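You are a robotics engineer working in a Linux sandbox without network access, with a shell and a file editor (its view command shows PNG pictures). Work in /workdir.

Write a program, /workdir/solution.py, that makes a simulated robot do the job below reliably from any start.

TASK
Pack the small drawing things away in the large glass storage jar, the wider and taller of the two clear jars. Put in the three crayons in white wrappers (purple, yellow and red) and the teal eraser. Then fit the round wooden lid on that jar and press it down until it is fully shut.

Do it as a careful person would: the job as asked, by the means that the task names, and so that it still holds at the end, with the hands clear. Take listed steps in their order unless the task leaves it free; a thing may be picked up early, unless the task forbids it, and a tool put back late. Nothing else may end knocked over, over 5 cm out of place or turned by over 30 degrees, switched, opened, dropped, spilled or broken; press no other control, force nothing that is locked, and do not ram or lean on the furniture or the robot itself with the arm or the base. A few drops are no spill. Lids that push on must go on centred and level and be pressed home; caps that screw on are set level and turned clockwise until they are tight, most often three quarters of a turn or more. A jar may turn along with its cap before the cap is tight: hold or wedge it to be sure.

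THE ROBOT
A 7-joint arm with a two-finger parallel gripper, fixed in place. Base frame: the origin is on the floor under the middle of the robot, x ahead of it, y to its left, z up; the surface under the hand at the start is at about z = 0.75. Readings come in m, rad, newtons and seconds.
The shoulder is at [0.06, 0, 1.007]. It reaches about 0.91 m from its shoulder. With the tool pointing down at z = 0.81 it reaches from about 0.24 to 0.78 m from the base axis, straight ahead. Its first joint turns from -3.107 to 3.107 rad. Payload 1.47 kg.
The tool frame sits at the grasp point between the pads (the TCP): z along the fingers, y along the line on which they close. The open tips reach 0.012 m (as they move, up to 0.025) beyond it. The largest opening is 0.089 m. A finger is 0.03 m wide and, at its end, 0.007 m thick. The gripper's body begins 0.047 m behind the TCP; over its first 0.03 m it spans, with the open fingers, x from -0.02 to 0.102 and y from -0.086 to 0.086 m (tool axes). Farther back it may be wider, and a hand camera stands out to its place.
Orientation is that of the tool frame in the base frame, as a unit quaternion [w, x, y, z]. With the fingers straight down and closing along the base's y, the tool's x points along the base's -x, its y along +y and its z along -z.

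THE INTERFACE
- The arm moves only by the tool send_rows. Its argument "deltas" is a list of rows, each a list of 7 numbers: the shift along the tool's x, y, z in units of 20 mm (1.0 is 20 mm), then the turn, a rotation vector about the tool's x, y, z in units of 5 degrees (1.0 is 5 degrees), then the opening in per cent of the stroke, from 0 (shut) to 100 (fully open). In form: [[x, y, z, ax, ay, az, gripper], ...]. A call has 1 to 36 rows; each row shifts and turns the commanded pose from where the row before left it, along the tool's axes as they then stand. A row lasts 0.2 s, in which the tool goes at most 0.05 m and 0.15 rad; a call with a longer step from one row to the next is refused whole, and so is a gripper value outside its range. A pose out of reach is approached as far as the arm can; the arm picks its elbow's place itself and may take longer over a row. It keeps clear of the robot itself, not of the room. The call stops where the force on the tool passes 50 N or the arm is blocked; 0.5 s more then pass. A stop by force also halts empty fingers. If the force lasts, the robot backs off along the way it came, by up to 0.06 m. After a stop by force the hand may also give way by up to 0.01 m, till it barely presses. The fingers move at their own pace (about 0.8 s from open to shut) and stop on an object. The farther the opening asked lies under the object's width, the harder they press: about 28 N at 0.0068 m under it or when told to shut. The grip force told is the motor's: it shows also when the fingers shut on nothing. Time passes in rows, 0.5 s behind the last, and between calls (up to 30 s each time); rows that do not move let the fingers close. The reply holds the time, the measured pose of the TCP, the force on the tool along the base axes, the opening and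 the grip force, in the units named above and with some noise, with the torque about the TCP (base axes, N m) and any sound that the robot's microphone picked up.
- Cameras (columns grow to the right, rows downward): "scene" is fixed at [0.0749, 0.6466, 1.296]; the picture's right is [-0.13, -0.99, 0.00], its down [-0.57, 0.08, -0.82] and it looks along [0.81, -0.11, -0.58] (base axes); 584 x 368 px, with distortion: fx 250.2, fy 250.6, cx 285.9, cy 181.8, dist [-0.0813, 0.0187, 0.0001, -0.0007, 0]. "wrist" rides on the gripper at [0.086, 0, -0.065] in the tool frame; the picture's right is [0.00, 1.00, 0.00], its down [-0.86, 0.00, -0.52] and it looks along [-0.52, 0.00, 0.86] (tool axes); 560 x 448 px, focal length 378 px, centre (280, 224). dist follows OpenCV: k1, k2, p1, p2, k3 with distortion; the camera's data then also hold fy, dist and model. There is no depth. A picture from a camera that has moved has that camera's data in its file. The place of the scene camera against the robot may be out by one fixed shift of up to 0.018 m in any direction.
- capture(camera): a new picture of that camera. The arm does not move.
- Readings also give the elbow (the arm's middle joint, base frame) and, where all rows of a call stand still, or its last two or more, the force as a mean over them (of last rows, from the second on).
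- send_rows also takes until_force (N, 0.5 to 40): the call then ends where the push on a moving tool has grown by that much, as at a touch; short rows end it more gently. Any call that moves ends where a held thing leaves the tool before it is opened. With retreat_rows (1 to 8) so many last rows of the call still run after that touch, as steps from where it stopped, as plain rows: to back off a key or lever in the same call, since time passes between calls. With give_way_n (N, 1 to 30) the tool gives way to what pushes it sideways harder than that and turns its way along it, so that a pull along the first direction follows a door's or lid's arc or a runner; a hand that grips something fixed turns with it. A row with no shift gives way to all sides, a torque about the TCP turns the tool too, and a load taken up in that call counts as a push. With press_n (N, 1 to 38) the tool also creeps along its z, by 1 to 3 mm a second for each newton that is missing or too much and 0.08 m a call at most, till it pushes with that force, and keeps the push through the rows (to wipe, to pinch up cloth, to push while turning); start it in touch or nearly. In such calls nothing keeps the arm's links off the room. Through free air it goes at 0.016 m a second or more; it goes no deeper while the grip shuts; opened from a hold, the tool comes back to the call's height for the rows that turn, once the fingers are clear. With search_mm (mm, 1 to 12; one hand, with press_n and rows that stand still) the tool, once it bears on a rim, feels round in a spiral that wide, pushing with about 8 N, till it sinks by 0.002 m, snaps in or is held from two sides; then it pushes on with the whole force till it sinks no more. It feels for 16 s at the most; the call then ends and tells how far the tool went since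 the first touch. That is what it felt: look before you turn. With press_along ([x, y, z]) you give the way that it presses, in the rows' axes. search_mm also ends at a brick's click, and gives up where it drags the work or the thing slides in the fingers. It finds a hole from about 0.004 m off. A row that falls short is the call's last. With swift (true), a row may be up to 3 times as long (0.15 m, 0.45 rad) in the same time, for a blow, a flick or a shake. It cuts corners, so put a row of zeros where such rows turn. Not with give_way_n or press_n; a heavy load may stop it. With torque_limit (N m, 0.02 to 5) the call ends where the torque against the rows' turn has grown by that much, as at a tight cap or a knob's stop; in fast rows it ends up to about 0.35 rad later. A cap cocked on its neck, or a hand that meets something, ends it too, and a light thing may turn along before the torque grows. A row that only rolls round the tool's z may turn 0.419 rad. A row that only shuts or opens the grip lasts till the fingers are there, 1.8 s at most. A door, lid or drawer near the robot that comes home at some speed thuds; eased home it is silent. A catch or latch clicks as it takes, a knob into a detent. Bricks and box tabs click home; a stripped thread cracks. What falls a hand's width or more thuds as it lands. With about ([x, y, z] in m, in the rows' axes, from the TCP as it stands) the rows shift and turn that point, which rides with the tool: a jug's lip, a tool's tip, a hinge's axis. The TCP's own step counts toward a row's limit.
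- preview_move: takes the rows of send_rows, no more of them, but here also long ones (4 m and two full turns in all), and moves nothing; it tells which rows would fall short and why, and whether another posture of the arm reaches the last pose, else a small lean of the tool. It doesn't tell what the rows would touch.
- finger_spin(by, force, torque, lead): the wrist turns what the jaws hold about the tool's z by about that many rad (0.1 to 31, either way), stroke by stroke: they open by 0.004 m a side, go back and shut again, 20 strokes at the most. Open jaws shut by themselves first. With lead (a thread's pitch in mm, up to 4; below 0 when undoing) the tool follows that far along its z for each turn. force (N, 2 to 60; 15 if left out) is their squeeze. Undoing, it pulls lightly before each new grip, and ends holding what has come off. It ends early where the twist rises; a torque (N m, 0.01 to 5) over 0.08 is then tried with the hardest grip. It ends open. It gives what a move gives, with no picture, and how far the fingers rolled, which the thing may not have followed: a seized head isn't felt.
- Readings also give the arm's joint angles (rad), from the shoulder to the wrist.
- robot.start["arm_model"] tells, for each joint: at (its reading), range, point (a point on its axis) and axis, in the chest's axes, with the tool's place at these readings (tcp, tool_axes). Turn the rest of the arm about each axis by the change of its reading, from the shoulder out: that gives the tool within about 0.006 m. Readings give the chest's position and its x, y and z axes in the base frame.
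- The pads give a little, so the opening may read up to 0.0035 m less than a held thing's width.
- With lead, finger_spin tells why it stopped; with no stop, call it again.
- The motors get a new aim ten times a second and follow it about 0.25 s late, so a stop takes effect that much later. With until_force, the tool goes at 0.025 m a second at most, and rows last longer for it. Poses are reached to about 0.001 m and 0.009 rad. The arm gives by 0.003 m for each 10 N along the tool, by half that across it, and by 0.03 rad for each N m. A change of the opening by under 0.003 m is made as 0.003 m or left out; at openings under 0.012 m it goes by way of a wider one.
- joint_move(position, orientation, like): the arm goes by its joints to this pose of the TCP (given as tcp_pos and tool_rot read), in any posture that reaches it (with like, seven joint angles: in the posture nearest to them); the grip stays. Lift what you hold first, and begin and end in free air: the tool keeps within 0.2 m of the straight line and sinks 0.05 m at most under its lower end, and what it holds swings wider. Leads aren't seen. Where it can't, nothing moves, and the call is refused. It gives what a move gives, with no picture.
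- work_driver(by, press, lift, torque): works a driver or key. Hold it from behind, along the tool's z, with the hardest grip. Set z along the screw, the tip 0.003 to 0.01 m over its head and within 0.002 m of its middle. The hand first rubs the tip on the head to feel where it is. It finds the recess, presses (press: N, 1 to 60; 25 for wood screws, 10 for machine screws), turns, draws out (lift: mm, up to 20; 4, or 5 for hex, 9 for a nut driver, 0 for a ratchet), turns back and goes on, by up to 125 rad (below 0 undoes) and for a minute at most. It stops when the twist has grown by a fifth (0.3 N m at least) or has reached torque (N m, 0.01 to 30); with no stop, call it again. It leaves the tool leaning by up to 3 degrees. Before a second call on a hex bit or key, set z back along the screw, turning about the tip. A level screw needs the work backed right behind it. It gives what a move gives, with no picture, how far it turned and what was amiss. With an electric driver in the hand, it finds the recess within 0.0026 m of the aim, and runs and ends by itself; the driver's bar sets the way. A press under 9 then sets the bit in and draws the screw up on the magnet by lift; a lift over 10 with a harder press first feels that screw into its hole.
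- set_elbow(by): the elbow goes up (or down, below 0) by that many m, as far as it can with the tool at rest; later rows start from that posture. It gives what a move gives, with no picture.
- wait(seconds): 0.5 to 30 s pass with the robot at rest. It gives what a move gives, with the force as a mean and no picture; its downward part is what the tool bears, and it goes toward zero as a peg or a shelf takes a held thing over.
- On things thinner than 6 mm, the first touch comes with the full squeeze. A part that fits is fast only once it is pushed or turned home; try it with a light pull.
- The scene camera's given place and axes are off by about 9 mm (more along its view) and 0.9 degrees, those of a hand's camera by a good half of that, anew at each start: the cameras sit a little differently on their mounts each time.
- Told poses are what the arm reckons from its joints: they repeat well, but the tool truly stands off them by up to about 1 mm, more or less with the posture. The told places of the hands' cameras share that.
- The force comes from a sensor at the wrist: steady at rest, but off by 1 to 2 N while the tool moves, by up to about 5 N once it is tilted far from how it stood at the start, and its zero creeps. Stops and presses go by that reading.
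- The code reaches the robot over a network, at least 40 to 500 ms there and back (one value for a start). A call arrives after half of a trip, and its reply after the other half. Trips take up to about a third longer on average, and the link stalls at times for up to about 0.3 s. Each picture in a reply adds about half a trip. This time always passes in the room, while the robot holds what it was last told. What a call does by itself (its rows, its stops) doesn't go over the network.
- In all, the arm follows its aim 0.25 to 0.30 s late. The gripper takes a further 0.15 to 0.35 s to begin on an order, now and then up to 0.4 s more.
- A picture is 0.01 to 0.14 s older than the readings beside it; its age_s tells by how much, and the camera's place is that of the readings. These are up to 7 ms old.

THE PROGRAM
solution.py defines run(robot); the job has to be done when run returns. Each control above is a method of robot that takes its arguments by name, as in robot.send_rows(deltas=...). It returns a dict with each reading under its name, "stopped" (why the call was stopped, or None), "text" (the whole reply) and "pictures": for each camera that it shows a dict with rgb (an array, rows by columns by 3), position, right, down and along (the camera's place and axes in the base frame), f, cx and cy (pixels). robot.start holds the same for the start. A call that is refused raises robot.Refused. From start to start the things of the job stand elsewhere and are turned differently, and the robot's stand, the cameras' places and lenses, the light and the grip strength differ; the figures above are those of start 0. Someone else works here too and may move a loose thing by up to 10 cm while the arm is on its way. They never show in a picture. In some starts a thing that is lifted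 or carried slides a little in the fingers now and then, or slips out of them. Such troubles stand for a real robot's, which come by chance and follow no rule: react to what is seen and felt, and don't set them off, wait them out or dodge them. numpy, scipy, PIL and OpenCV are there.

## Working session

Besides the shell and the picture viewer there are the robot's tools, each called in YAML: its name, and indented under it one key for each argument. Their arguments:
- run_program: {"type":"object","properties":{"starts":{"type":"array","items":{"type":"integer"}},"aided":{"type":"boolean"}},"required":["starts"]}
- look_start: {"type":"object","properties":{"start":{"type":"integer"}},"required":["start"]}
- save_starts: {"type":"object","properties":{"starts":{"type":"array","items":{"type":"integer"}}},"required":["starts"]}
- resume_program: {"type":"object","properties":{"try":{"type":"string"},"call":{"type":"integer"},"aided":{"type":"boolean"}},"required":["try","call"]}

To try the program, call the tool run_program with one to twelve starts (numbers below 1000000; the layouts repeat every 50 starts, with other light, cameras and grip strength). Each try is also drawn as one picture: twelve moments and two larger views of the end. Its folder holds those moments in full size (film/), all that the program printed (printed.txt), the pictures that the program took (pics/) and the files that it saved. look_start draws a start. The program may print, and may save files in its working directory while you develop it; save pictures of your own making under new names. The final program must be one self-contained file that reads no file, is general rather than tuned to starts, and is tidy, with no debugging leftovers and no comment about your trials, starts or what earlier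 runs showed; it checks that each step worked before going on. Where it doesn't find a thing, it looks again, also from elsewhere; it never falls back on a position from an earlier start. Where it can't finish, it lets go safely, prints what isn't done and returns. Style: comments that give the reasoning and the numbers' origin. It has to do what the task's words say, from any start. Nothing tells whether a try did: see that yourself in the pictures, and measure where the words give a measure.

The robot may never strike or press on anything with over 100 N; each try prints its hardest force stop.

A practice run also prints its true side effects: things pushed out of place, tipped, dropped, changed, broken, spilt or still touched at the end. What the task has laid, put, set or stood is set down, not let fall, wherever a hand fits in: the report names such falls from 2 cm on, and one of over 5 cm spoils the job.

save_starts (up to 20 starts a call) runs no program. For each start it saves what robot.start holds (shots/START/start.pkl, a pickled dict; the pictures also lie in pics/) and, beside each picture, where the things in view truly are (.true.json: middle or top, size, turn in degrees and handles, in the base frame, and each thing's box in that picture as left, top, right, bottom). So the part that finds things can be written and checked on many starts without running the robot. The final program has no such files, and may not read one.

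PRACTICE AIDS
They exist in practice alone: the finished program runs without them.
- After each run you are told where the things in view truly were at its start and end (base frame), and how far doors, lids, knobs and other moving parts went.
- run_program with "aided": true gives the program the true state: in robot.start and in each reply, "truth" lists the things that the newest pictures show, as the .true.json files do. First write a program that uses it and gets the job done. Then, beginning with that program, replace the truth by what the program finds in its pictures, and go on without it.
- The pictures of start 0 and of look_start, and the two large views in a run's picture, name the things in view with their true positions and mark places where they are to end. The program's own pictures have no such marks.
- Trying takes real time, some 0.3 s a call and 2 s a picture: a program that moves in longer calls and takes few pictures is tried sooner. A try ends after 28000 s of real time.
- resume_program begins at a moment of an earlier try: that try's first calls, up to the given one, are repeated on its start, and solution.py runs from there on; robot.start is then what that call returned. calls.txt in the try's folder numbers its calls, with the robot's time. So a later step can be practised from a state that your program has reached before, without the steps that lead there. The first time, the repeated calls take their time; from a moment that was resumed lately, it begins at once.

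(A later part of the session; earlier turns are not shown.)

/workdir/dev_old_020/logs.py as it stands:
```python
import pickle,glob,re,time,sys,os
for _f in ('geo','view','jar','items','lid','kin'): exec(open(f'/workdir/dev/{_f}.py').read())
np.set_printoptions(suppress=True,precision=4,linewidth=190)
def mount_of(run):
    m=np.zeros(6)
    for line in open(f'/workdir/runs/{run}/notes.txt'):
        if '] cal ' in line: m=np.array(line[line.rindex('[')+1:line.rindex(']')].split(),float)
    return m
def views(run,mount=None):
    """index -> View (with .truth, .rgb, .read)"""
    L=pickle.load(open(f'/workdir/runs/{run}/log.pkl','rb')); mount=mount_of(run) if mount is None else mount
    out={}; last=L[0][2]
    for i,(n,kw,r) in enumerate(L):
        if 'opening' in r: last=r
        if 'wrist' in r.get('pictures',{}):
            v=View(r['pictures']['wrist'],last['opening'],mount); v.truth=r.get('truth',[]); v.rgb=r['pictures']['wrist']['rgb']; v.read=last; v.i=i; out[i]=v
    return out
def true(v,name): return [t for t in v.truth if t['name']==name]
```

```bash
cd /workdir/dev; cat arm.py desk.py
```

```text
# ---------------------------------------------------------------- moving

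class Arm(Kinematics):
    def __init__(self, robot):
        super().__init__(robot.start)
        self.robot, self.now = robot, robot.start       # now: the newest readings
        self.jaws = STROKE                              # the opening asked for
        self.snapped = False                            # whether a snap has been heard
        self.camera = Camera()

    @property
    def place(self):
        return np.array(self.now["tcp_pos"], float)

    @property
    def tool(self):
        return Rotation.from_quat(np.roll(self.now["tool_rot"], -1)).as_matrix()

    @property
    def pose(self):
        return self.place, self.tool

    @property
    def joints(self):
        return np.array(self.now["joint angles"], float)

    @property
    def opening(self):
        return self.now["opening"]

    @property
    def loaded(self):
        """Whether something keeps the jaws from shutting. The grip force would show on nothing, too."""
        return self.jaws == 0 and self.opening > 0.003

    def holds(self, *widths):
        """Whether the jaws hold something of one of these widths. The pads give by up to 3.5 mm."""
        return self.loaded and any(-0.0036 < self.opening - width < 0.0025 for width in widths)

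    def send(self, rows, **options):
        """Sends rows of (shift, turn) in m and rad; gives the reason if the call was stopped."""
        units = [0.02] * 3 + [np.radians(5)] * 3
        for first in range(0, len(rows), 36):
            deltas = [(row / units).tolist() + [100 * self.jaws / STROKE] for row in np.array(rows[first:first + 36])]
            try:
                self.now = self.robot.send_rows(deltas=deltas, **options)
            except self.robot.Refused as refusal:
                raise Trouble(f"a move was refused ({refusal})") from refusal
            self.snapped |= "snap" in self.now["text"]
            if self.now["stopped"]:
                break
        return self.now["stopped"]

    def pause(self, rows, **options):
        return self.send(np.zeros((rows, 6)), **options)

    def glide(self, poses, step=0.03, **options):
        """Moves straight through these poses, `step` a row; gives the reason if it was stopped."""
        stops = list(in_steps([self.pose, *poses], step))
        return self.send([np.r_[tool.T @ (end - place), rotation_between(tool, goal)]
                          for (place, tool), (end, goal) in zip(stops, stops[1:])], **options)

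    def shift(self, *shifts, step=0.03, **options):
        """As glide, through places that are given from where the tool is."""
        return self.glide([(self.place + shift, self.tool) for shift in shifts], step, **options)

    def go(self, poses, step=0.03, within=0.002):
        """Glides through free air and makes sure of the last pose, as rows add up small errors on a long way."""
        place, tool = poses[-1]
        for _ in range(3):
            stopped = self.glide(poses, step)
            off, askew = np.linalg.norm(self.place - place), np.linalg.norm(rotation_between(self.tool, tool))
            if stopped or off > 0.03 or (off < within and askew < 0.012):
                break
            poses = poses[-1:]
        if off > within + 0.002 or askew > 0.03:
            raise Trouble(f"the arm did not get there ({stopped})")

    def bear(self, force, places):
        """Presses straight down with this force while the TCP moves level through these places, 1 mm a row.
        The arm gives sideways as it bears down, so even a press on the spot needs its place."""
        path = in_steps([self.pose] + [(at_height(place, self.place[2]), self.tool) for place in places], 0.001)
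        shifts = np.r_[np.diff([place for place, _ in path], axis=0) @ self.tool, np.zeros((4, 3))]
        self.send(np.c_[shifts, 0 * shifts], press_n=force, press_along=(-self.tool[2]).tolist())

    def rise(self):
        """Lifts the hand clear: back from under the lid if it is level, then up till all of it is at travel height."""
        z = TRAVEL - 0.025 - (hand_points(STROKE) @ self.tool[2]).min()
        if self.place[2] < z - 0.03 and self.tool[2, 2] > -0.5:
            self.shift(-0.04 * level(angle_of(self.tool[:, 2])), step=0.01)
        for _ in range(3):
            if self.place[2] > z - 0.03:
                return
            # Upright for as much of 0.1 m as it can, which takes the fingers out of the jar. Far out
            # the rest has to slant toward the base, close in away from it.
            outward, up = level(self.bearing(self.place)), z - self.place[2]
            first = self.first_in_reach([min(up, lift) * UP for lift in (0.1, 0.07, 0.04)])
            self.shift(first, self.first_in_reach([up * UP - pull * outward for pull in (0, 0.04, 0.08, 0.13, -0.05)]))
        if self.place[2] < z - 0.05:
            raise Trouble("the hand does not come clear")

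    def first_in_reach(self, shifts):
        return next((shift for shift in shifts if self.solve((self.place + shift, self.tool), self.joints) is not None),
                    shifts[0])

    def swing(self, way):
        """Goes by the joints, above everything, to the first pose of a Way. A swing that would sag by
        nearly the 0.05 m at which it is refused goes by a raised middle."""
        self.rise()
        middle, low = (self.joints + way.joints) / 2, min(self.place[2], way.poses[0][0][2])
        place, tool = self.forward(middle)[:2]
        raised = self.solve((at_height(place, low), tool), middle) if place[2] < low - 0.035 else None
        if raised is not None:
            self.joint_move(at_height(place, low), tool, raised)
        self.joint_move(*way.poses[0], way.joints)

    def joint_move(self, place, tool, joints):
        orientation = np.roll(Rotation.from_matrix(tool).as_quat(), 1)
        try:
            self.now = self.robot.joint_move(position=place.tolist(), orientation=orientation.tolist(),
                                             like=joints.tolist())
        except self.robot.Refused as refusal:
            raise Trouble(f"a swing was refused ({refusal})") from refusal
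        if np.linalg.norm(self.place - place) > 0.01:
            raise Trouble(f"a swing fell short ({self.now['stopped']})")

    def grip(self, opening):
        """Sets the jaws and waits for them: they begin up to 0.75 s late."""
        if opening != self.jaws:
            self.jaws = opening
            self.pause(3)

    def look(self):
        self.pause(1)       # a picture is up to 0.14 s older than its camera's told place
        return View(self.robot.capture(camera="wrist")["pictures"]["wrist"], self.opening, self.camera)
# ---------------------------------------------------------------- keeping track of the things

# Stations for overviews, 0.49 m over the table: the camera's bearing (degrees) and distance from the base,
# the bearing of its aim, and a twist (rad) that lays the picture's length along the table. The first set
# covers what the arm can reach; the second has the same from other sides, past the jar and the fingers.
SURVEY = [(73, 0.62, 63, 0.3), (42, 0.56, 42, 0.0), (9, 0.62, 21, -0.3)]
SECOND_SURVEY = [(25, 0.50, 5, 0.0), (30, 0.70, 35, 0.0), (60, 0.70, 55, 0.0), (68, 0.50, 85, 0.0)]

# The share of the jar's outline that has to fit before a step goes on. A place with no jar scores up to
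# about 0.7; less fits from close by, where the hand and its load hide and shade the glass.
JAR_MATCH = {"over": 0.72, "inside": 0.5, "beside": 0.5}


class Desk:
    """Where the things are, and the looking that keeps this up to date: someone else may move them."""

    def __init__(self, arm):
        self.arm = arm
        self.jar = None             # the middle of its foot
        self.lid = None             # the middle of its top, while it lies on the table
        self.edge = None
        self.lying = {}             # the newest Sighting of each item that is on the table
        self.jar_in_doubt = True
        self.failed_match = {}
        self.needed_match = dict(JAR_MATCH)
        self.calibration_views = []

    def look_from(self, place, target, heading):
        """The view from this place, or None if the arm cannot put the camera there."""
        pose = camera_pose(place, target, heading)
        joints = self.arm.solve(pose)
        if joints is None or joints[3] < 0.75:
            return None
        self.arm.rise()
        if not self.arm.loaded:
            self.arm.grip(STROKE)       # open fingers hide least
        self.arm.swing(Way([pose], joints))
        return self.arm.look()

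    def look_at(self, target, offset, heading):
        """The view of `target` from `offset` away, or from as little nearer to the base as it takes."""
        for pull in (0.0, 0.05, 0.1, 0.15, 0.2, 0.3):
            view = self.look_from(target + offset - pull * level(self.arm.bearing(target)), target, heading)
            if view:
                return view
        raise Trouble("the camera cannot be brought there")

    def overviews(self, stations):
        views = [self.look_from(distance * level(np.radians(bearing)) + (TABLE + 0.49) * UP,
                                0.64 * level(np.radians(aim)) + TABLE * UP, np.radians(aim) + np.pi + twist)
                 for bearing, distance, aim, twist in stations]
        return [view for view in views if view]

    def calibrate(self, views):
        """Six views from well apart fix the camera's mount; more add nothing."""
        if len(self.calibration_views) < 6:
            self.calibration_views += views
            calibrate(self.arm.camera, self.calibration_views)

    def survey(self):
        views, start = self.overviews(SURVEY), self.arm.robot.start
        self.calibrate([View(start["pictures"]["wrist"], start["opening"], self.arm.camera), *views])
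        self.locate_jar(views)
        self.enter(views, ITEMS)

    def enter(self, views, items):
        """Notes where these views have the items and the lid on the table."""
        for item in items:
            found = [seen for seen in (find_item(view, item) for view in views) if seen.sure > SURE
                     and not through_jar(seen.view, self.jar, at_height(seen.lie, TABLE))]
            note("enter", item.colour, [(round(f.sure, 2), f.lie) for f in found])
            for seen in found:
                if item not in self.lying or seen.sure > self.lying[item].sure:
                    self.lying[item] = seen
        top, sure = max((find_lid(view, TABLE + LID_HEIGHT) for view in views), key=lambda fit: fit[1])
        note("enter lid", top, sure)
        if sure > 0.4:
            self.lid = top

    def posts(self):
        return [jar_post(self.jar)] + ([] if self.lid is None else [(*self.lid[:2], LID_RADIUS, LID_HEIGHT)])

    def others(self, item):
        return [seen for other, seen in self.lying.items() if other != item]

    # ---- the jar

    def locate_jar(self, views=()):
        """Finds the jar where it stood or else in overviews, and measures it with three close views round it."""
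        rough = self.jar
        for stations in ([], SURVEY, SECOND_SURVEY + SURVEY)[rough is None:]:
            if stations:
                views = views or self.overviews(stations)
                table = disc(TABLE * UP, REACH - JAR_RADIUS, 0.004)
                rough = search_jar(views, table[np.any([view.sees(table) for view in views], 0)])[0]
            close = [self.look_at(rough + 0.07 * UP, 0.32 * UP - 0.16 * level(heading), heading)
                     for heading in self.arm.bearing(rough) + np.pi + np.array([-2.1, 0, 2.1])]
            self.calibrate(close)
            jar = search_jar([*close, *views], disc(rough, 0.008, 0.002))[0]
            match, shown = jar_match(close, jar)
            note("jar", rough, jar, match, shown)
            if match > 0.4 and shown > 4:       # the jar scores 0.5 or more here, other places up to 0.3
                # If it never moved, a check that failed only had a poor view, and need do no better next time.
                unmoved = self.jar is not None and apart(jar, self.jar) < 0.003
                self.needed_match = {**self.needed_match, **self.failed_match} if unmoved else dict(JAR_MATCH)
                self.jar, self.jar_in_doubt, self.failed_match = jar, False, {}
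                return
            views = ()
        raise Trouble("the large jar is not to be seen")

    def settle_doubt(self):
        if self.jar_in_doubt:
            self.locate_jar()

    def jar_shows(self, view, stage):
        """Whether a view from this stage of a step bears out the jar's place. If not, that is in doubt."""
        match, shown = jar_match([view], self.jar)
        note("jar match", stage, match, shown)
        if match < self.needed_match[stage]:
            self.jar_in_doubt, self.failed_match = True, {stage: match - 0.08}
        return not self.jar_in_doubt

    def watch_jar(self, view):
        """For views that may have the jar by the way: Trouble if it shows somewhere else than it should."""
        jar, match, shown = search_jar([view], disc(self.jar, 0.11, 0.004))
        note("jar watch", jar - self.jar, match, shown)
        if match > 0.75 and shown > 1.8 and apart(jar, self.jar) > 0.008:
            self.jar_in_doubt = True
            raise Trouble("the jar has been moved")

    # ---- the small things

    def seek_item(self, item):
        """Whether the item is on the table. Short of a clear sighting, the second survey is made too."""
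        for stations in (SURVEY, SECOND_SURVEY):
            if item not in self.lying or (stations is SECOND_SURVEY and self.lying[item].sure < 0.7):
                self.enter(self.overviews(stations), [item])
        return item in self.lying

    def sight_item(self, item):
        """Looks at the item from where the hand is, and gives its newest Sighting."""
        view, before = self.arm.look(), self.lying[item]
        self.watch_jar(view)
        seen = find_item(view, item)
        note("sight", item.colour, seen.lie, seen.sure, seen.item.width)
        # A weaker fit will do at the very place where the item is expected.
        if seen.sure > 0.4 and (apart(seen.lie, before.lie) < 0.015 or seen.sure > SURE) \
                and apart(seen.lie, self.jar) > JAR_RADIUS:
            # The grip is the same from either end, so the yaw is kept within a quarter turn of the last.
            yaw = before.lie[2] + wrap(2 * (seen.lie[2] - before.lie[2])) / 2
            self.lying[item] = seen._replace(lie=np.r_[seen.lie[:2], yaw])
        elif view.sees(body(before.item, before.lie)).mean() > 0.7:
            del self.lying[item]
            raise Trouble("it is no longer where it lay")
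        return self.lying[item]

    # ---- the lid

    def sight_lid(self):
        """Measures the lid on the table, and the edge near it, from above. Gives the view."""
        for ahead in (0.05, 0.05, 0.12):
            for stations in (SURVEY, SECOND_SURVEY):
                if self.lid is None:
                    self.enter(self.overviews(stations), [])
            if self.lid is None:
                self.jar_in_doubt = True        # it may have been moved with the lid on
                break
            # The camera stands over the table, so that the table's side does not show.
            before, bearing = self.lid, self.arm.bearing(self.lid)
            view = self.look_at(before - ahead * level(bearing), 0.38 * UP + (ahead + 0.02) * level(bearing),
                                bearing + np.pi)
            self.watch_jar(view)
            top, sure = find_lid(view, TABLE + LID_HEIGHT)
            self.lid = top if sure > 0.4 else None
            self.edge = find_edge(view, before, bearing) or self.edge
            note("sight lid", top, sure, self.edge and (self.edge.inset(before if top is None else top), np.degrees(angle_of(self.edge.inward))))
            if self.lid is not None and self.edge and apart(top, before) < 0.04:
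                return view
        raise Trouble("it is not to be seen on the table")

    def lid_on_jar(self):
        """The middle of the lid's top if it lies on the jar, where its gasket holds it 2 mm high; else None."""
        bearing = self.arm.bearing(self.jar)
        view = self.look_at(at_height(self.jar, RIM), 0.27 * UP, bearing + np.pi)
        top, sure = find_lid(view, RIM + FLANGE + 0.002)
        note("lid on jar", None if top is None else top - self.jar, sure)
        return top if sure > 0.3 and apart(top, self.jar) < JAR_RADIUS else None

    def check_lid(self, top):
        """With the hand close over the lid: Trouble unless its face is there."""
        view, face = self.arm.look(), disc(top, 0.8 * LID_RADIUS, 0.005)
        face = face[view.sees(face)]
        note("lid face", len(face), view.at(view.wood(), face).mean() if len(face) else None)
        if len(face) and view.at(view.wood(), face).mean() < 0.85:
            raise Trouble("it is no longer where it lay")
```

```bash
cd /workdir/dev; cat job.py devwrap.py
```

```text
# ---------------------------------------------------------------- the job

class Job:
    def __init__(self, robot):
        self.arm = Arm(robot)
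        self.desk = Desk(self.arm)
        self.way_back = None    # for what the jaws hold: the Way to where it lay, the opening, and a pose clear of it
        self.undone = [f"the {item.name} is not in the jar" for item in ITEMS] + ["the jar is not shut"]

    def do(self):
        self.desk.survey()
        outcomes = [self.pack(item) for item in ITEMS]
        if all(outcomes) and self.shut():
            self.undone.pop()

    def let_go(self):
        """Sets down what the jaws hold where it came from, and lifts the hand clear."""
        arm = self.arm
        if arm.loaded:
            way, opening, clear = self.way_back
            arm.swing(way)
            arm.go(way.poses[1:-1], 0.02)
            arm.glide(way.poses[-1:], 0.004, until_force=4)
            arm.grip(opening)
            arm.glide([clear], 0.01)
        arm.rise()

    def recover(self, name, trouble):
        print(f"{name}: {trouble}; trying again")
        self.let_go()

    def check_hold(self):
        if not self.arm.loaded:
            raise Trouble("it slipped out of the fingers")

    # ---- the small things

    def pack(self, item):
        """Gets an item into the jar. False if it is known to be outside."""
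        desk, tried, lifted = self.desk, [], False
        for _ in range(10):
            try:
                desk.settle_doubt()
                if not desk.seek_item(item):
                    break
                held = self.pick(item, tried)
                lifted = True
                if self.put_in(item, held):
                    self.undone.remove(f"the {item.name} is not in the jar")
                    return True
            except Trouble as trouble:
                self.recover(item.name, trouble)
        if not lifted or item in desk.lying:
            return False
        # It left the fingers unseen and is nowhere on the table; the other things may hide it in the jar.
        print(f"{item.name}: not seen to land, but not on the table, so it is taken to be in the jar")
        self.undone.remove(f"the {item.name} is not in the jar")
        return True

    def approach(self, item, tried):
        """Brings the fingers 0.07 m over the item, looking from above and from there. Gives the Way and the Grasp."""
        arm, desk = self.arm, self.desk

        def grasp_as_seen():
            """The planned style of grasp on the item as it shows now; None if that takes a new plan."""
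            grasp = grasp_at(desk.sight_item(item), style)
            (place, tool), (planned, planned_tool) = grasp.poses[-1], way.poses[-1]
            near = apart(place, planned) < 0.025 and np.linalg.norm(rotation_between(tool, planned_tool)) < 0.25
            clear = clearance(placed(hand_points(grasp.opening), grasp.poses[-1]), desk.posts()) > 0.003
            return grasp if near and clear else None

        for _ in range(4):
            way, style = plan_grasp(arm, desk.lying[item], desk.posts(), desk.neighbours(item), tried)
            note("grasp", item.colour, np.array(style), way.joints)
            arm.rise()
            arm.grip(STROKE)
            arm.swing(way)
            grasp = grasp_as_seen()
            if grasp:
                arm.grip(grasp.opening)
                arm.go(grasp.poses[:1])
                grasp = grasp_as_seen()
            if grasp:
                tried.append(style)
                return Way([way.poses[0], *grasp.poses], way.joints), grasp
        raise Trouble("it does not stay in one place")

    def pick(self, item, tried):
        """Takes the item; gives points on it in the tool frame."""
        arm = self.arm
        way, grasp = self.approach(item, tried)
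        _, near, down = way.poses
        arm.grip(grasp.opening)
        arm.go([near], within=0.001)
        if arm.glide([down], 0.005, until_force=5):
            arm.shift(0.0015 * UP)      # off what they met, so that they do not drag it as they close
        note("down", arm.place - down[0], arm.now["wrist_force"])
        arm.grip(0)
        note("grip", arm.opening, arm.now["grasp_force"], arm.now["wrist_force"])
        if not arm.holds(item.width, item.height):
            arm.grip(grasp.opening)
            raise Trouble("the fingers missed it")
        self.way_back = way, grasp.opening, near
        del self.desk.lying[item]
        return grasp.held

    def put_in(self, item, held):
        """Lowers the held item into the jar and lets go. True if it is then seen in there."""
        arm, desk = self.arm, self.desk
        opening = arm.opening + 0.012
        arm.glide(self.way_back[0].poses[1::-1], 0.025)
        for _ in range(4):
            self.check_hold()
            desk.settle_doubt()
            way = plan_drop(arm, held, opening, desk.jar)
            high, near, inside = way.poses
            arm.swing(way)
            arm.go([near])
            self.check_hold()
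            if not desk.jar_shows(arm.look(), "over"):
                continue
            arm.glide([inside], 0.005, until_force=3)
            note("lower", arm.place - inside[0])
            before = arm.look()
            self.check_hold()
            # What is in the jar may stop it a little early; the rim would stop it 0.06 m early or more.
            if arm.place[2] - inside[0][2] > 0.04:
                desk.jar_in_doubt = True
                raise Trouble("it catches on the rim")
            if desk.jar_shows(before, "inside"):
                arm.grip(opening)
                gained = colour_gained(before, arm.look(), desk.jar, item.colour)
                note("gained", gained)
                arm.go([near, high], within=0.005)
                return gained > 30      # a crayon's butt alone covers some 90 pixels
            arm.go([near, high], within=0.005)
        raise Trouble("the jar does not stay in one place")

    # ---- the lid

    def shut(self):
        """Works the lid from wherever it is found, one step for each look, until it is home."""
        desk, pushes, nudges = self.desk, [], 0
        for _ in range(20):
            try:
                desk.settle_doubt()
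                lid = desk.lid_on_jar() if desk.lid is None else None
                if lid is None:
                    self.bring_lid(pushes)
                elif self.press(lid):
                    return True
                else:
                    # Where its offset is too small to tell the way, the next nudge comes from another side.
                    self.nudge(2.1 * nudges)
                    nudges += 1
            except Trouble as trouble:
                self.recover("lid", trouble)
        return False

    def bring_lid(self, pushes):
        """Takes the lid to the jar if it can be pinched where it lies, or else pushes it toward the edge."""
        arm, desk = self.arm, self.desk
        view = desk.sight_lid()
        pinch = plan_pinch(arm, desk.lid, desk.edge, desk.jar)
        if pinch:
            self.pinch(pinch[0])
            self.lay_on(pinch[0].middle)
        else:
            way, push = plan_push(arm, desk.lid, desk.edge, desk.jar, view, pushes)
            pushes.append(push)
            self.slide(way, push, desk.lid)
            desk.lid = push.end

    def slide(self, way, push, lid):
        arm = self.arm
        _, above, behind, end = way.poses
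        note("push", push.start, push.end - push.start, push[2:], way.joints)
        arm.swing(way)
        arm.grip(push.opening)
        arm.go([above], within=0.001)
        self.desk.check_lid(lid)
        if arm.glide([behind], 0.005, until_force=4):
            raise Trouble("the fingers came down on something")
        blocked = arm.glide([end], 0.005, until_force=6)        # the lid slides at about 1 N
        if not blocked:
            arm.go([end], 0.005, within=0.0015)
        back = 0.006 * unit(behind[0] - end[0])
        arm.shift(back, back + 0.04 * UP, step=0.01)
        if blocked:
            raise Trouble("something is in its way")

    def pinch(self, pinch):
        """Takes the overhanging lid by its faces and lifts it."""
        arm = self.arm
        high, back, grip = pinch.way.poses
        note("pinch", pinch.middle, np.degrees(angle_of(grip[1][:, 2])), pinch.way.joints)
        arm.swing(pinch.way)
        arm.grip(PINCH_OPENING)
        arm.go([back], 0.02, within=0.001)
        arm.glide([grip], 0.004, until_force=4)
        note("at lid", arm.place - grip[0], arm.now["wrist_force"], arm.joints)
        if apart(arm.place, grip[0]) < 0.005:
            arm.grip(0)
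        note("grip", arm.opening, arm.now["grasp_force"], arm.now["wrist_force"])
        if not arm.holds(LID_HEIGHT):
            arm.grip(PINCH_OPENING)
            raise Trouble("the fingers missed it")
        over = at_height(pinch.lift[-1][0], high[0][2]), high[1]
        self.way_back = Way([over, *pinch.lift[::-1]], pinch.way.joints), PINCH_OPENING, back
        self.desk.lid = None
        arm.go(pinch.lift[1:], 0.015, within=0.004)
        self.check_hold()

    def lay_on(self, middle):
        """Sets the held lid's far edge on the rim and draws the fingers out, so that it sinks into the mouth."""
        arm, desk = self.arm, self.desk

        def measure(view, before):
            """The lid may have slid in the fingers."""
            found = lid_in_jaws(view, arm.pose, side)
            note("in jaws", found, side)
            return before if found is None else found

        arm.snapped = False
        view = arm.look()
        side = flange_side(view, arm.pose, middle)
        middle = measure(view, middle)
        way, heading = plan_hinge(arm, arm.pose, arm.joints, middle, side, desk.jar)
        arm.go(way.poses[1:-1], 0.02)
        view = arm.look()
        self.check_hold()
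        middle = measure(view, middle)
        view.hide(placed(lid_points(middle), arm.pose))
        if not desk.jar_shows(view, "beside"):
            raise Trouble("the jar does not show where it stood")

        place, tool = hinge_poses(desk.jar, middle, heading, side)[-1]
        arm.go([(place + 0.015 * UP, tool)], 0.01, within=0.0007)
        touched = arm.glide([(place - 0.006 * UP, tool)], 0.002, until_force=2)
        note("hinge", np.degrees(heading - arm.bearing(desk.jar)), arm.place - place, arm.now["wrist_force"], arm.joints)
        self.check_hold()
        # The plug would meet the rim 10 mm sooner than the flange does.
        if not touched or arm.place[2] - place[2] > 0.004:
            arm.shift(0.04 * UP, step=0.01)
            desk.jar_in_doubt = True
            raise Trouble("it does not meet the rim where it should")
        # The hand rises by nearly as much as the lower finger drops, so the lid stays on that finger.
        arm.jaws = LID_HEIGHT + 0.005
        arm.shift(0.002 * side * tool[:, 1])
        arm.pause(3)
        arm.shift(-0.036 * level(heading), step=0.002)

    def feel_lid(self, home):
        """Lowers the shut fingers on the lid; gives how much higher than home they touch."""
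        place, tool = home
        self.arm.go([(place + 0.012 * UP, tool)], 0.01, within=0.001)
        # At 5 mm a second the arm's lag adds only 5 N to the touch, too little to seat a lid that is off centre.
        if not self.arm.glide([(place - 0.005 * UP, tool)], 0.001, until_force=2):
            raise Trouble("the fingers do not find it on the jar")
        note("feel", self.arm.place - place, self.arm.now["wrist_force"])
        return self.arm.place[2] - place[2]

    def press(self, lid):
        """Presses the lid home. False, and no press, if it does not lie level in the mouth."""
        arm, jar = self.arm, self.desk.jar
        if apart(lid, jar) > 0.005:     # the plug has 3 mm of play
            return False
        way = plan_press(arm, lid)
        _, near, home = way.poses
        arm.swing(way)
        arm.grip(0)
        arm.go([near])
        self.desk.check_lid(lid)
        if self.feel_lid(home) > 0.0042:    # in the mouth it stands 2 mm high; with its plug on the rim, 5 mm or more
            return False

        # It only snaps in when it is centred. The pads hold on it better than it does on the glass,
        # so a light touch draws it there.
        centred = arm.place + jar - at_table(lid)
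        for _ in range(3):
            if apart(arm.place, centred) > 0.0005 and not arm.snapped:
                arm.bear(4, [centred])
        # No harder than it takes, but one step more after the snap, so that it is all the way home.
        for force in (12, 20, 28, 38):
            was_home = arm.snapped
            arm.bear(force, [centred])
            note("press", force, arm.place - home[0], arm.place - centred, arm.now["wrist_force"], arm.snapped)
            if was_home:
                break
        if not arm.snapped:     # the jar may stand a little off its measured place
            arm.bear(20, [*(centred + 0.0025 * level(np.arange(0, 7.0))), centred])
        arm.shift(0.02 * UP, step=0.01)
        height = self.feel_lid(home)
        arm.shift(0.03 * UP, step=0.01)
        if not arm.snapped or height > 0.002:
            self.desk.jar_in_doubt = True
            raise Trouble("it does not snap home")
        return True

    def nudge(self, askew):
        """Centres a lid that rests on the rim. Laying it on may have shifted the jar, so both are measured anew."""
        self.desk.locate_jar()
        lid = self.desk.lid_on_jar()
        if lid is None:
            raise Trouble("it is no longer on the jar")
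        way, push = plan_nudge(self.arm, lid, self.desk.jar, askew if apart(lid, self.desk.jar) < 0.005 else 0)
        self.slide(way, push, lid)


def run(robot):
    job = Job(robot)
    for step in (job.do, job.let_go):
        try:
            step()
        except Trouble as trouble:
            print(f"stopped: {trouble}")
    print("not done: " + "; ".join(job.undone) if job.undone else "done: all four things are in the jar, and it is shut")


# ---------------------------------------------------------------- development logger
import pickle, traceback
_LOG, _NOTES = [], []
np.set_printoptions(suppress=True, precision=4, linewidth=200)


def note(*a):
    _NOTES.append("[%d] " % len(_LOG) + " ".join("%.3f" % x if isinstance(x, float) and abs(x) > 0.1 else "%.4f" % x if isinstance(x, float) else str(x) for x in a))


class _Spy:
    def __init__(self, robot):
        self._r, self.start, self.Refused = robot, robot.start, robot.Refused
        _LOG.append(("start", {}, robot.start))

    def __getattr__(self, name):
        def call(**kw):
            r = getattr(self._r, name)(**kw)
            _LOG.append((name, kw, r))
            if r.get("stopped"):
                note("   stopped:", r["stopped"][:90])
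            if "heard" in r["text"]:
                note("   ", r["text"][r["text"].index("heard"):][:60])
            return r
        return call


_run, _print = run, print


def print(*a):
    note("PRINT", *a)
    _print(*a)


def run(robot):
    try:
        _run(_Spy(robot))
    except Exception:
        note(traceback.format_exc())
        raise
    finally:
        pickle.dump(_LOG, open("log.pkl", "wb"))
        open("notes.txt", "w").write("\n".join(_NOTES) + "\n")
```

```bash
cd /workdir; grep -n "def grasp_at" -A 16 runs/023_start5/solution.py; grep -n "def spine" -A 8 runs/023_start5/solution.py; grep -n "def plan_grasp" -A 36 runs/023_start5/solution.py; cat dev/logs.py dev/mkres.py dev/x5.py dev/brief.sh
```

```text
785:def grasp_at(seen, style):
786-    """The grasp in which the fingers' lowest corners close on the item 1 mm over the table."""
787-    item, lie = seen.item, seen.lie
788-    heading = lie[2] + style.flip + style.skew
789-    tool = tool_down(heading, style.pitch, style.roll)
790-    opening = item.width / np.cos(style.skew) + 2 * FINGER * abs(np.tan(style.skew)) + 0.016    # 8 mm a side
791-    grip = at_height(lie, TABLE) + style.offset * item.length * level(lie[2] + style.flip)
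792-    corner = tool @ [-FINGER, 0, tip_reach(item.width)]
793-    place = at_height(grip - corner, TABLE + 0.001 - (hand_points(item.width) @ tool[2]).min())
794-    # The jaws turn the item square to them as they close.
795-    body = block((style.offset + np.array([-0.5, 0.5])) * item.length, (-item.width / 2, item.width / 2),
796-                 (0, item.height), 0.03)
797-    held = (grip + body @ turn((heading + np.pi) * UP).T - place) @ tool
798-    return Grasp([(place + 0.07 * UP, tool), (place, tool)], round(opening, 3), held)
799-
800-
801-def plan_grasp(arm, seen, posts, neighbours, tried):
398:def spine(item, lie, n=9):
399-    """Points along the middle line of an item's top."""
400-    return at_height(lie, TABLE + item.height) + np.linspace(-0.5, 0.5, n)[:, None] * item.length * level(lie[2])
401-
402-
403-def fit_item(view, item):
404-    """The likeliest lie of an item on the table, as a Sighting that is as sure as its weakest cue."""
405-    # The search starts from spots of the item's colour, of size `spot`, which lie `lever` ahead of its middle.
406-    cues, lever, spot = (eraser_cues, -0.012, 0.005) if item.colour == "teal" else (crayon_cues, 0.034, 0.0015)
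801:def plan_grasp(arm, seen, posts, neighbours, tried):
802-    """The Way to an item, and the Style. A grip near one end, with the hand leaning some 0.7 rad
803-    away from the other, makes the item hang steeply once the hand leans the other way over the jar."""
804-    options = []
805-    for style in itertools.starmap(Style, itertools.product(
806-            (0, np.pi), (0, -0.3, 0.3, -0.6, 0.6), (-0.72, -0.6, -0.45, -0.3), (0, -0.15, 0.15), (0.25, 0.1))):
807-        grasp = grasp_at(seen, style)
808-        hand = placed(hand_points(grasp.opening), grasp.poses[-1])
809-        room = clearance(hand, posts)
810-        if room > 0.004:
811-            options.append((2.5 * abs(style.skew) + 8 * abs(style.roll) + 5 * abs(style.pitch + 0.68)
812-                            + 4 * (0.25 - style.offset) + 120 * max(0, 0.025 - room)
813-                            + 400 * max(0, 0.005 - clearance(hand[hand[:, 2] < TABLE + 0.03], neighbours))
814-                            + 400 * max(0, 0.003 - clearance(placed(grasp.held, grasp.poses[-1]), posts))
815-                            + 15 * outreach(hand, grasp.poses[-1][0], arm)
816-                            + 5 * seen.view.clutter(hand[hand[:, 2] < TABLE + 0.012])
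817-                            + sum(0.7 + 0.7 * (old == style) for old in tried if old.flip == style.flip), style))
818-
819-    def attempt(style):
820-        grasp = grasp_at(seen, style)
821-        return reach_down(arm, grasp.poses, hand_points(grasp.opening), posts)
822-
823-    return cheapest(options, attempt)
824-
825-
826-def plan_drop(arm, held, opening, jar):
827-    """The Way that lowers a held item into the jar as far as the hand fits, opened to `opening`."""
828-    bearing, hand = arm.bearing(jar), hand_points(opening)
829-    inside = np.r_[held, hand[hand[:, 2] > -0.015]]
830-    options = []
831-    for swing, pitch, lean in itertools.product(np.radians(np.arange(-120, 121, 30)), (0.45, 0.3, 0.15, 0),
832-                                                (0, 0.12, 0.25, 0.4)):     # leaning outward reaches farther
833-        heading = bearing + np.pi + swing
834-        tool = turn(-lean * level(bearing + np.pi / 2)) @ tool_down(heading, pitch)
835-        # What goes in is centred in the mouth; what is over the glass, or 8 mm from it, stays 7 mm above the rim.
836-        extent = inside @ tool.T @ turn(heading * UP)
837-        centred = -turn(heading * UP) @ at_height(extent.min(0) + extent.max(0), 0) / 2, tool
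import pickle,glob,re,time,sys,os
def note(*a): pass
for _f in ('geo','view','jar','items','lid','kin'): exec(open(f'/workdir/dev/{_f}.py').read())
np.set_printoptions(suppress=True,precision=4,linewidth=190)
def mount_of(run):
    m=np.zeros(6)
    for line in open(f'/workdir/runs/{run}/notes.txt'):
        if '] cal ' in line: m=np.array(line[line.rindex('[')+1:line.rindex(']')].split(),float)
    return m
def views(run,mount=None,only=None):
    """index -> View (with .truth, .rgb, .read, .pose)"""
    L=pickle.load(open(f'/workdir/runs/{run}/log.pkl','rb')); cam=Camera(); cam.mount=mount_of(run) if mount is None else mount
    out={}; last=L[0][2]
    for i,(n,kw,r) in enumerate(L):
        if 'opening' in r: last=r
        if 'wrist' in r.get('pictures',{}) and (only is None or i in only or not out):
            v=View(r['pictures']['wrist'],last['opening'],cam); v.truth=r.get('truth',[]); v.rgb=r['pictures']['wrist']['rgb']; v.read=last; v.i=i; out[i]=v
            v.pose=(np.array(last['tcp_pos']),Rotation.from_quat(np.roll(last['tool_rot'],-1)).as_matrix())
    return out
def true(v,name): return [t for t in v.truth if t['name']==name]
"""mkres.py RUN -> dev/res.py: resumed(robot, jaws) gives a Job with that run's calibration and jar."""
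import sys; sys.path.insert(0,'/workdir/dev')
from logs import *
run=sys.argv[1]
L=pickle.load(open(f'/workdir/runs/{run}/log.pkl','rb')); st=L[0][2]
V=views(run,only=[0]); cast=V[0].camera.cast
jar=[l for l in open(f'/workdir/runs/{run}/notes.txt') if '] jar [' in l][-1]
jar=jar.split('] [')[1].split(']')[0].split()
keep={k:st[k] for k in ('arm_model','chest position','chest axes')}
open('/workdir/dev/res.py','w').write(f'''
def resumed(robot, jaws):
    now = robot.start
    robot.start = {{**now, **{keep!r}}}
    job = Job(robot)
    job.arm.now, job.arm.jaws = now, jaws
    job.arm.camera.mount, job.arm.camera.cast = np.array({mount_of(run).tolist()}), np.array({cast.tolist()})
    job.desk.calibration_views = [None] * 6
    job.desk.jar, job.desk.jar_in_doubt = np.array({[float(x) for x in jar]}), False
    return job

def truth(arm, *names):
    return [(t["centre"], t["tilt"]) for n in names for t in arm.now.get("truth", []) if t["name"] == n]
''')
def run(robot):
    job = resumed(robot, 0); arm = job.arm
    robot.capture(camera="wrist")
    down = (-arm.tool[2]).tolist()
    def show(tag): note(tag, arm.place, arm.now["wrist_force"], truth(arm, "lid", "glass storage jar"), arm.snapped)
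    arm.pause(3, press_n=4, press_along=down); show("4N")
    for k in range(3):
        arm.shift(np.array([0.0003, -0.001, 0]), step=0.001, press_n=4, press_along=down); show("drag")
    arm.shift(0.01 * UP); show("up")
    arm.shift(-0.015 * UP, step=0.001, until_force=2); show("touch")
    for f in (8, 12, 16, 20, 24):
        arm.pause(5, press_n=f, press_along=down); show(f)
    arm.shift(0.03 * UP); show("up")
#!/bin/sh
# brief.sh RUNPREFIX: the unusual lines of each run's notes
cd /workdir/runs
for d in $1*; do echo "== $d"; grep -v -E "\] (cal|enter|plan|grasp|sight (purple|yellow|red|teal)|down|lower|lid face|jar watch|jar match (over|inside)|gained [0-9]{2,}|grip 0.0(07|08|2)|flange)|changed by as much" $d/notes.txt | cut -c1-170; done
```

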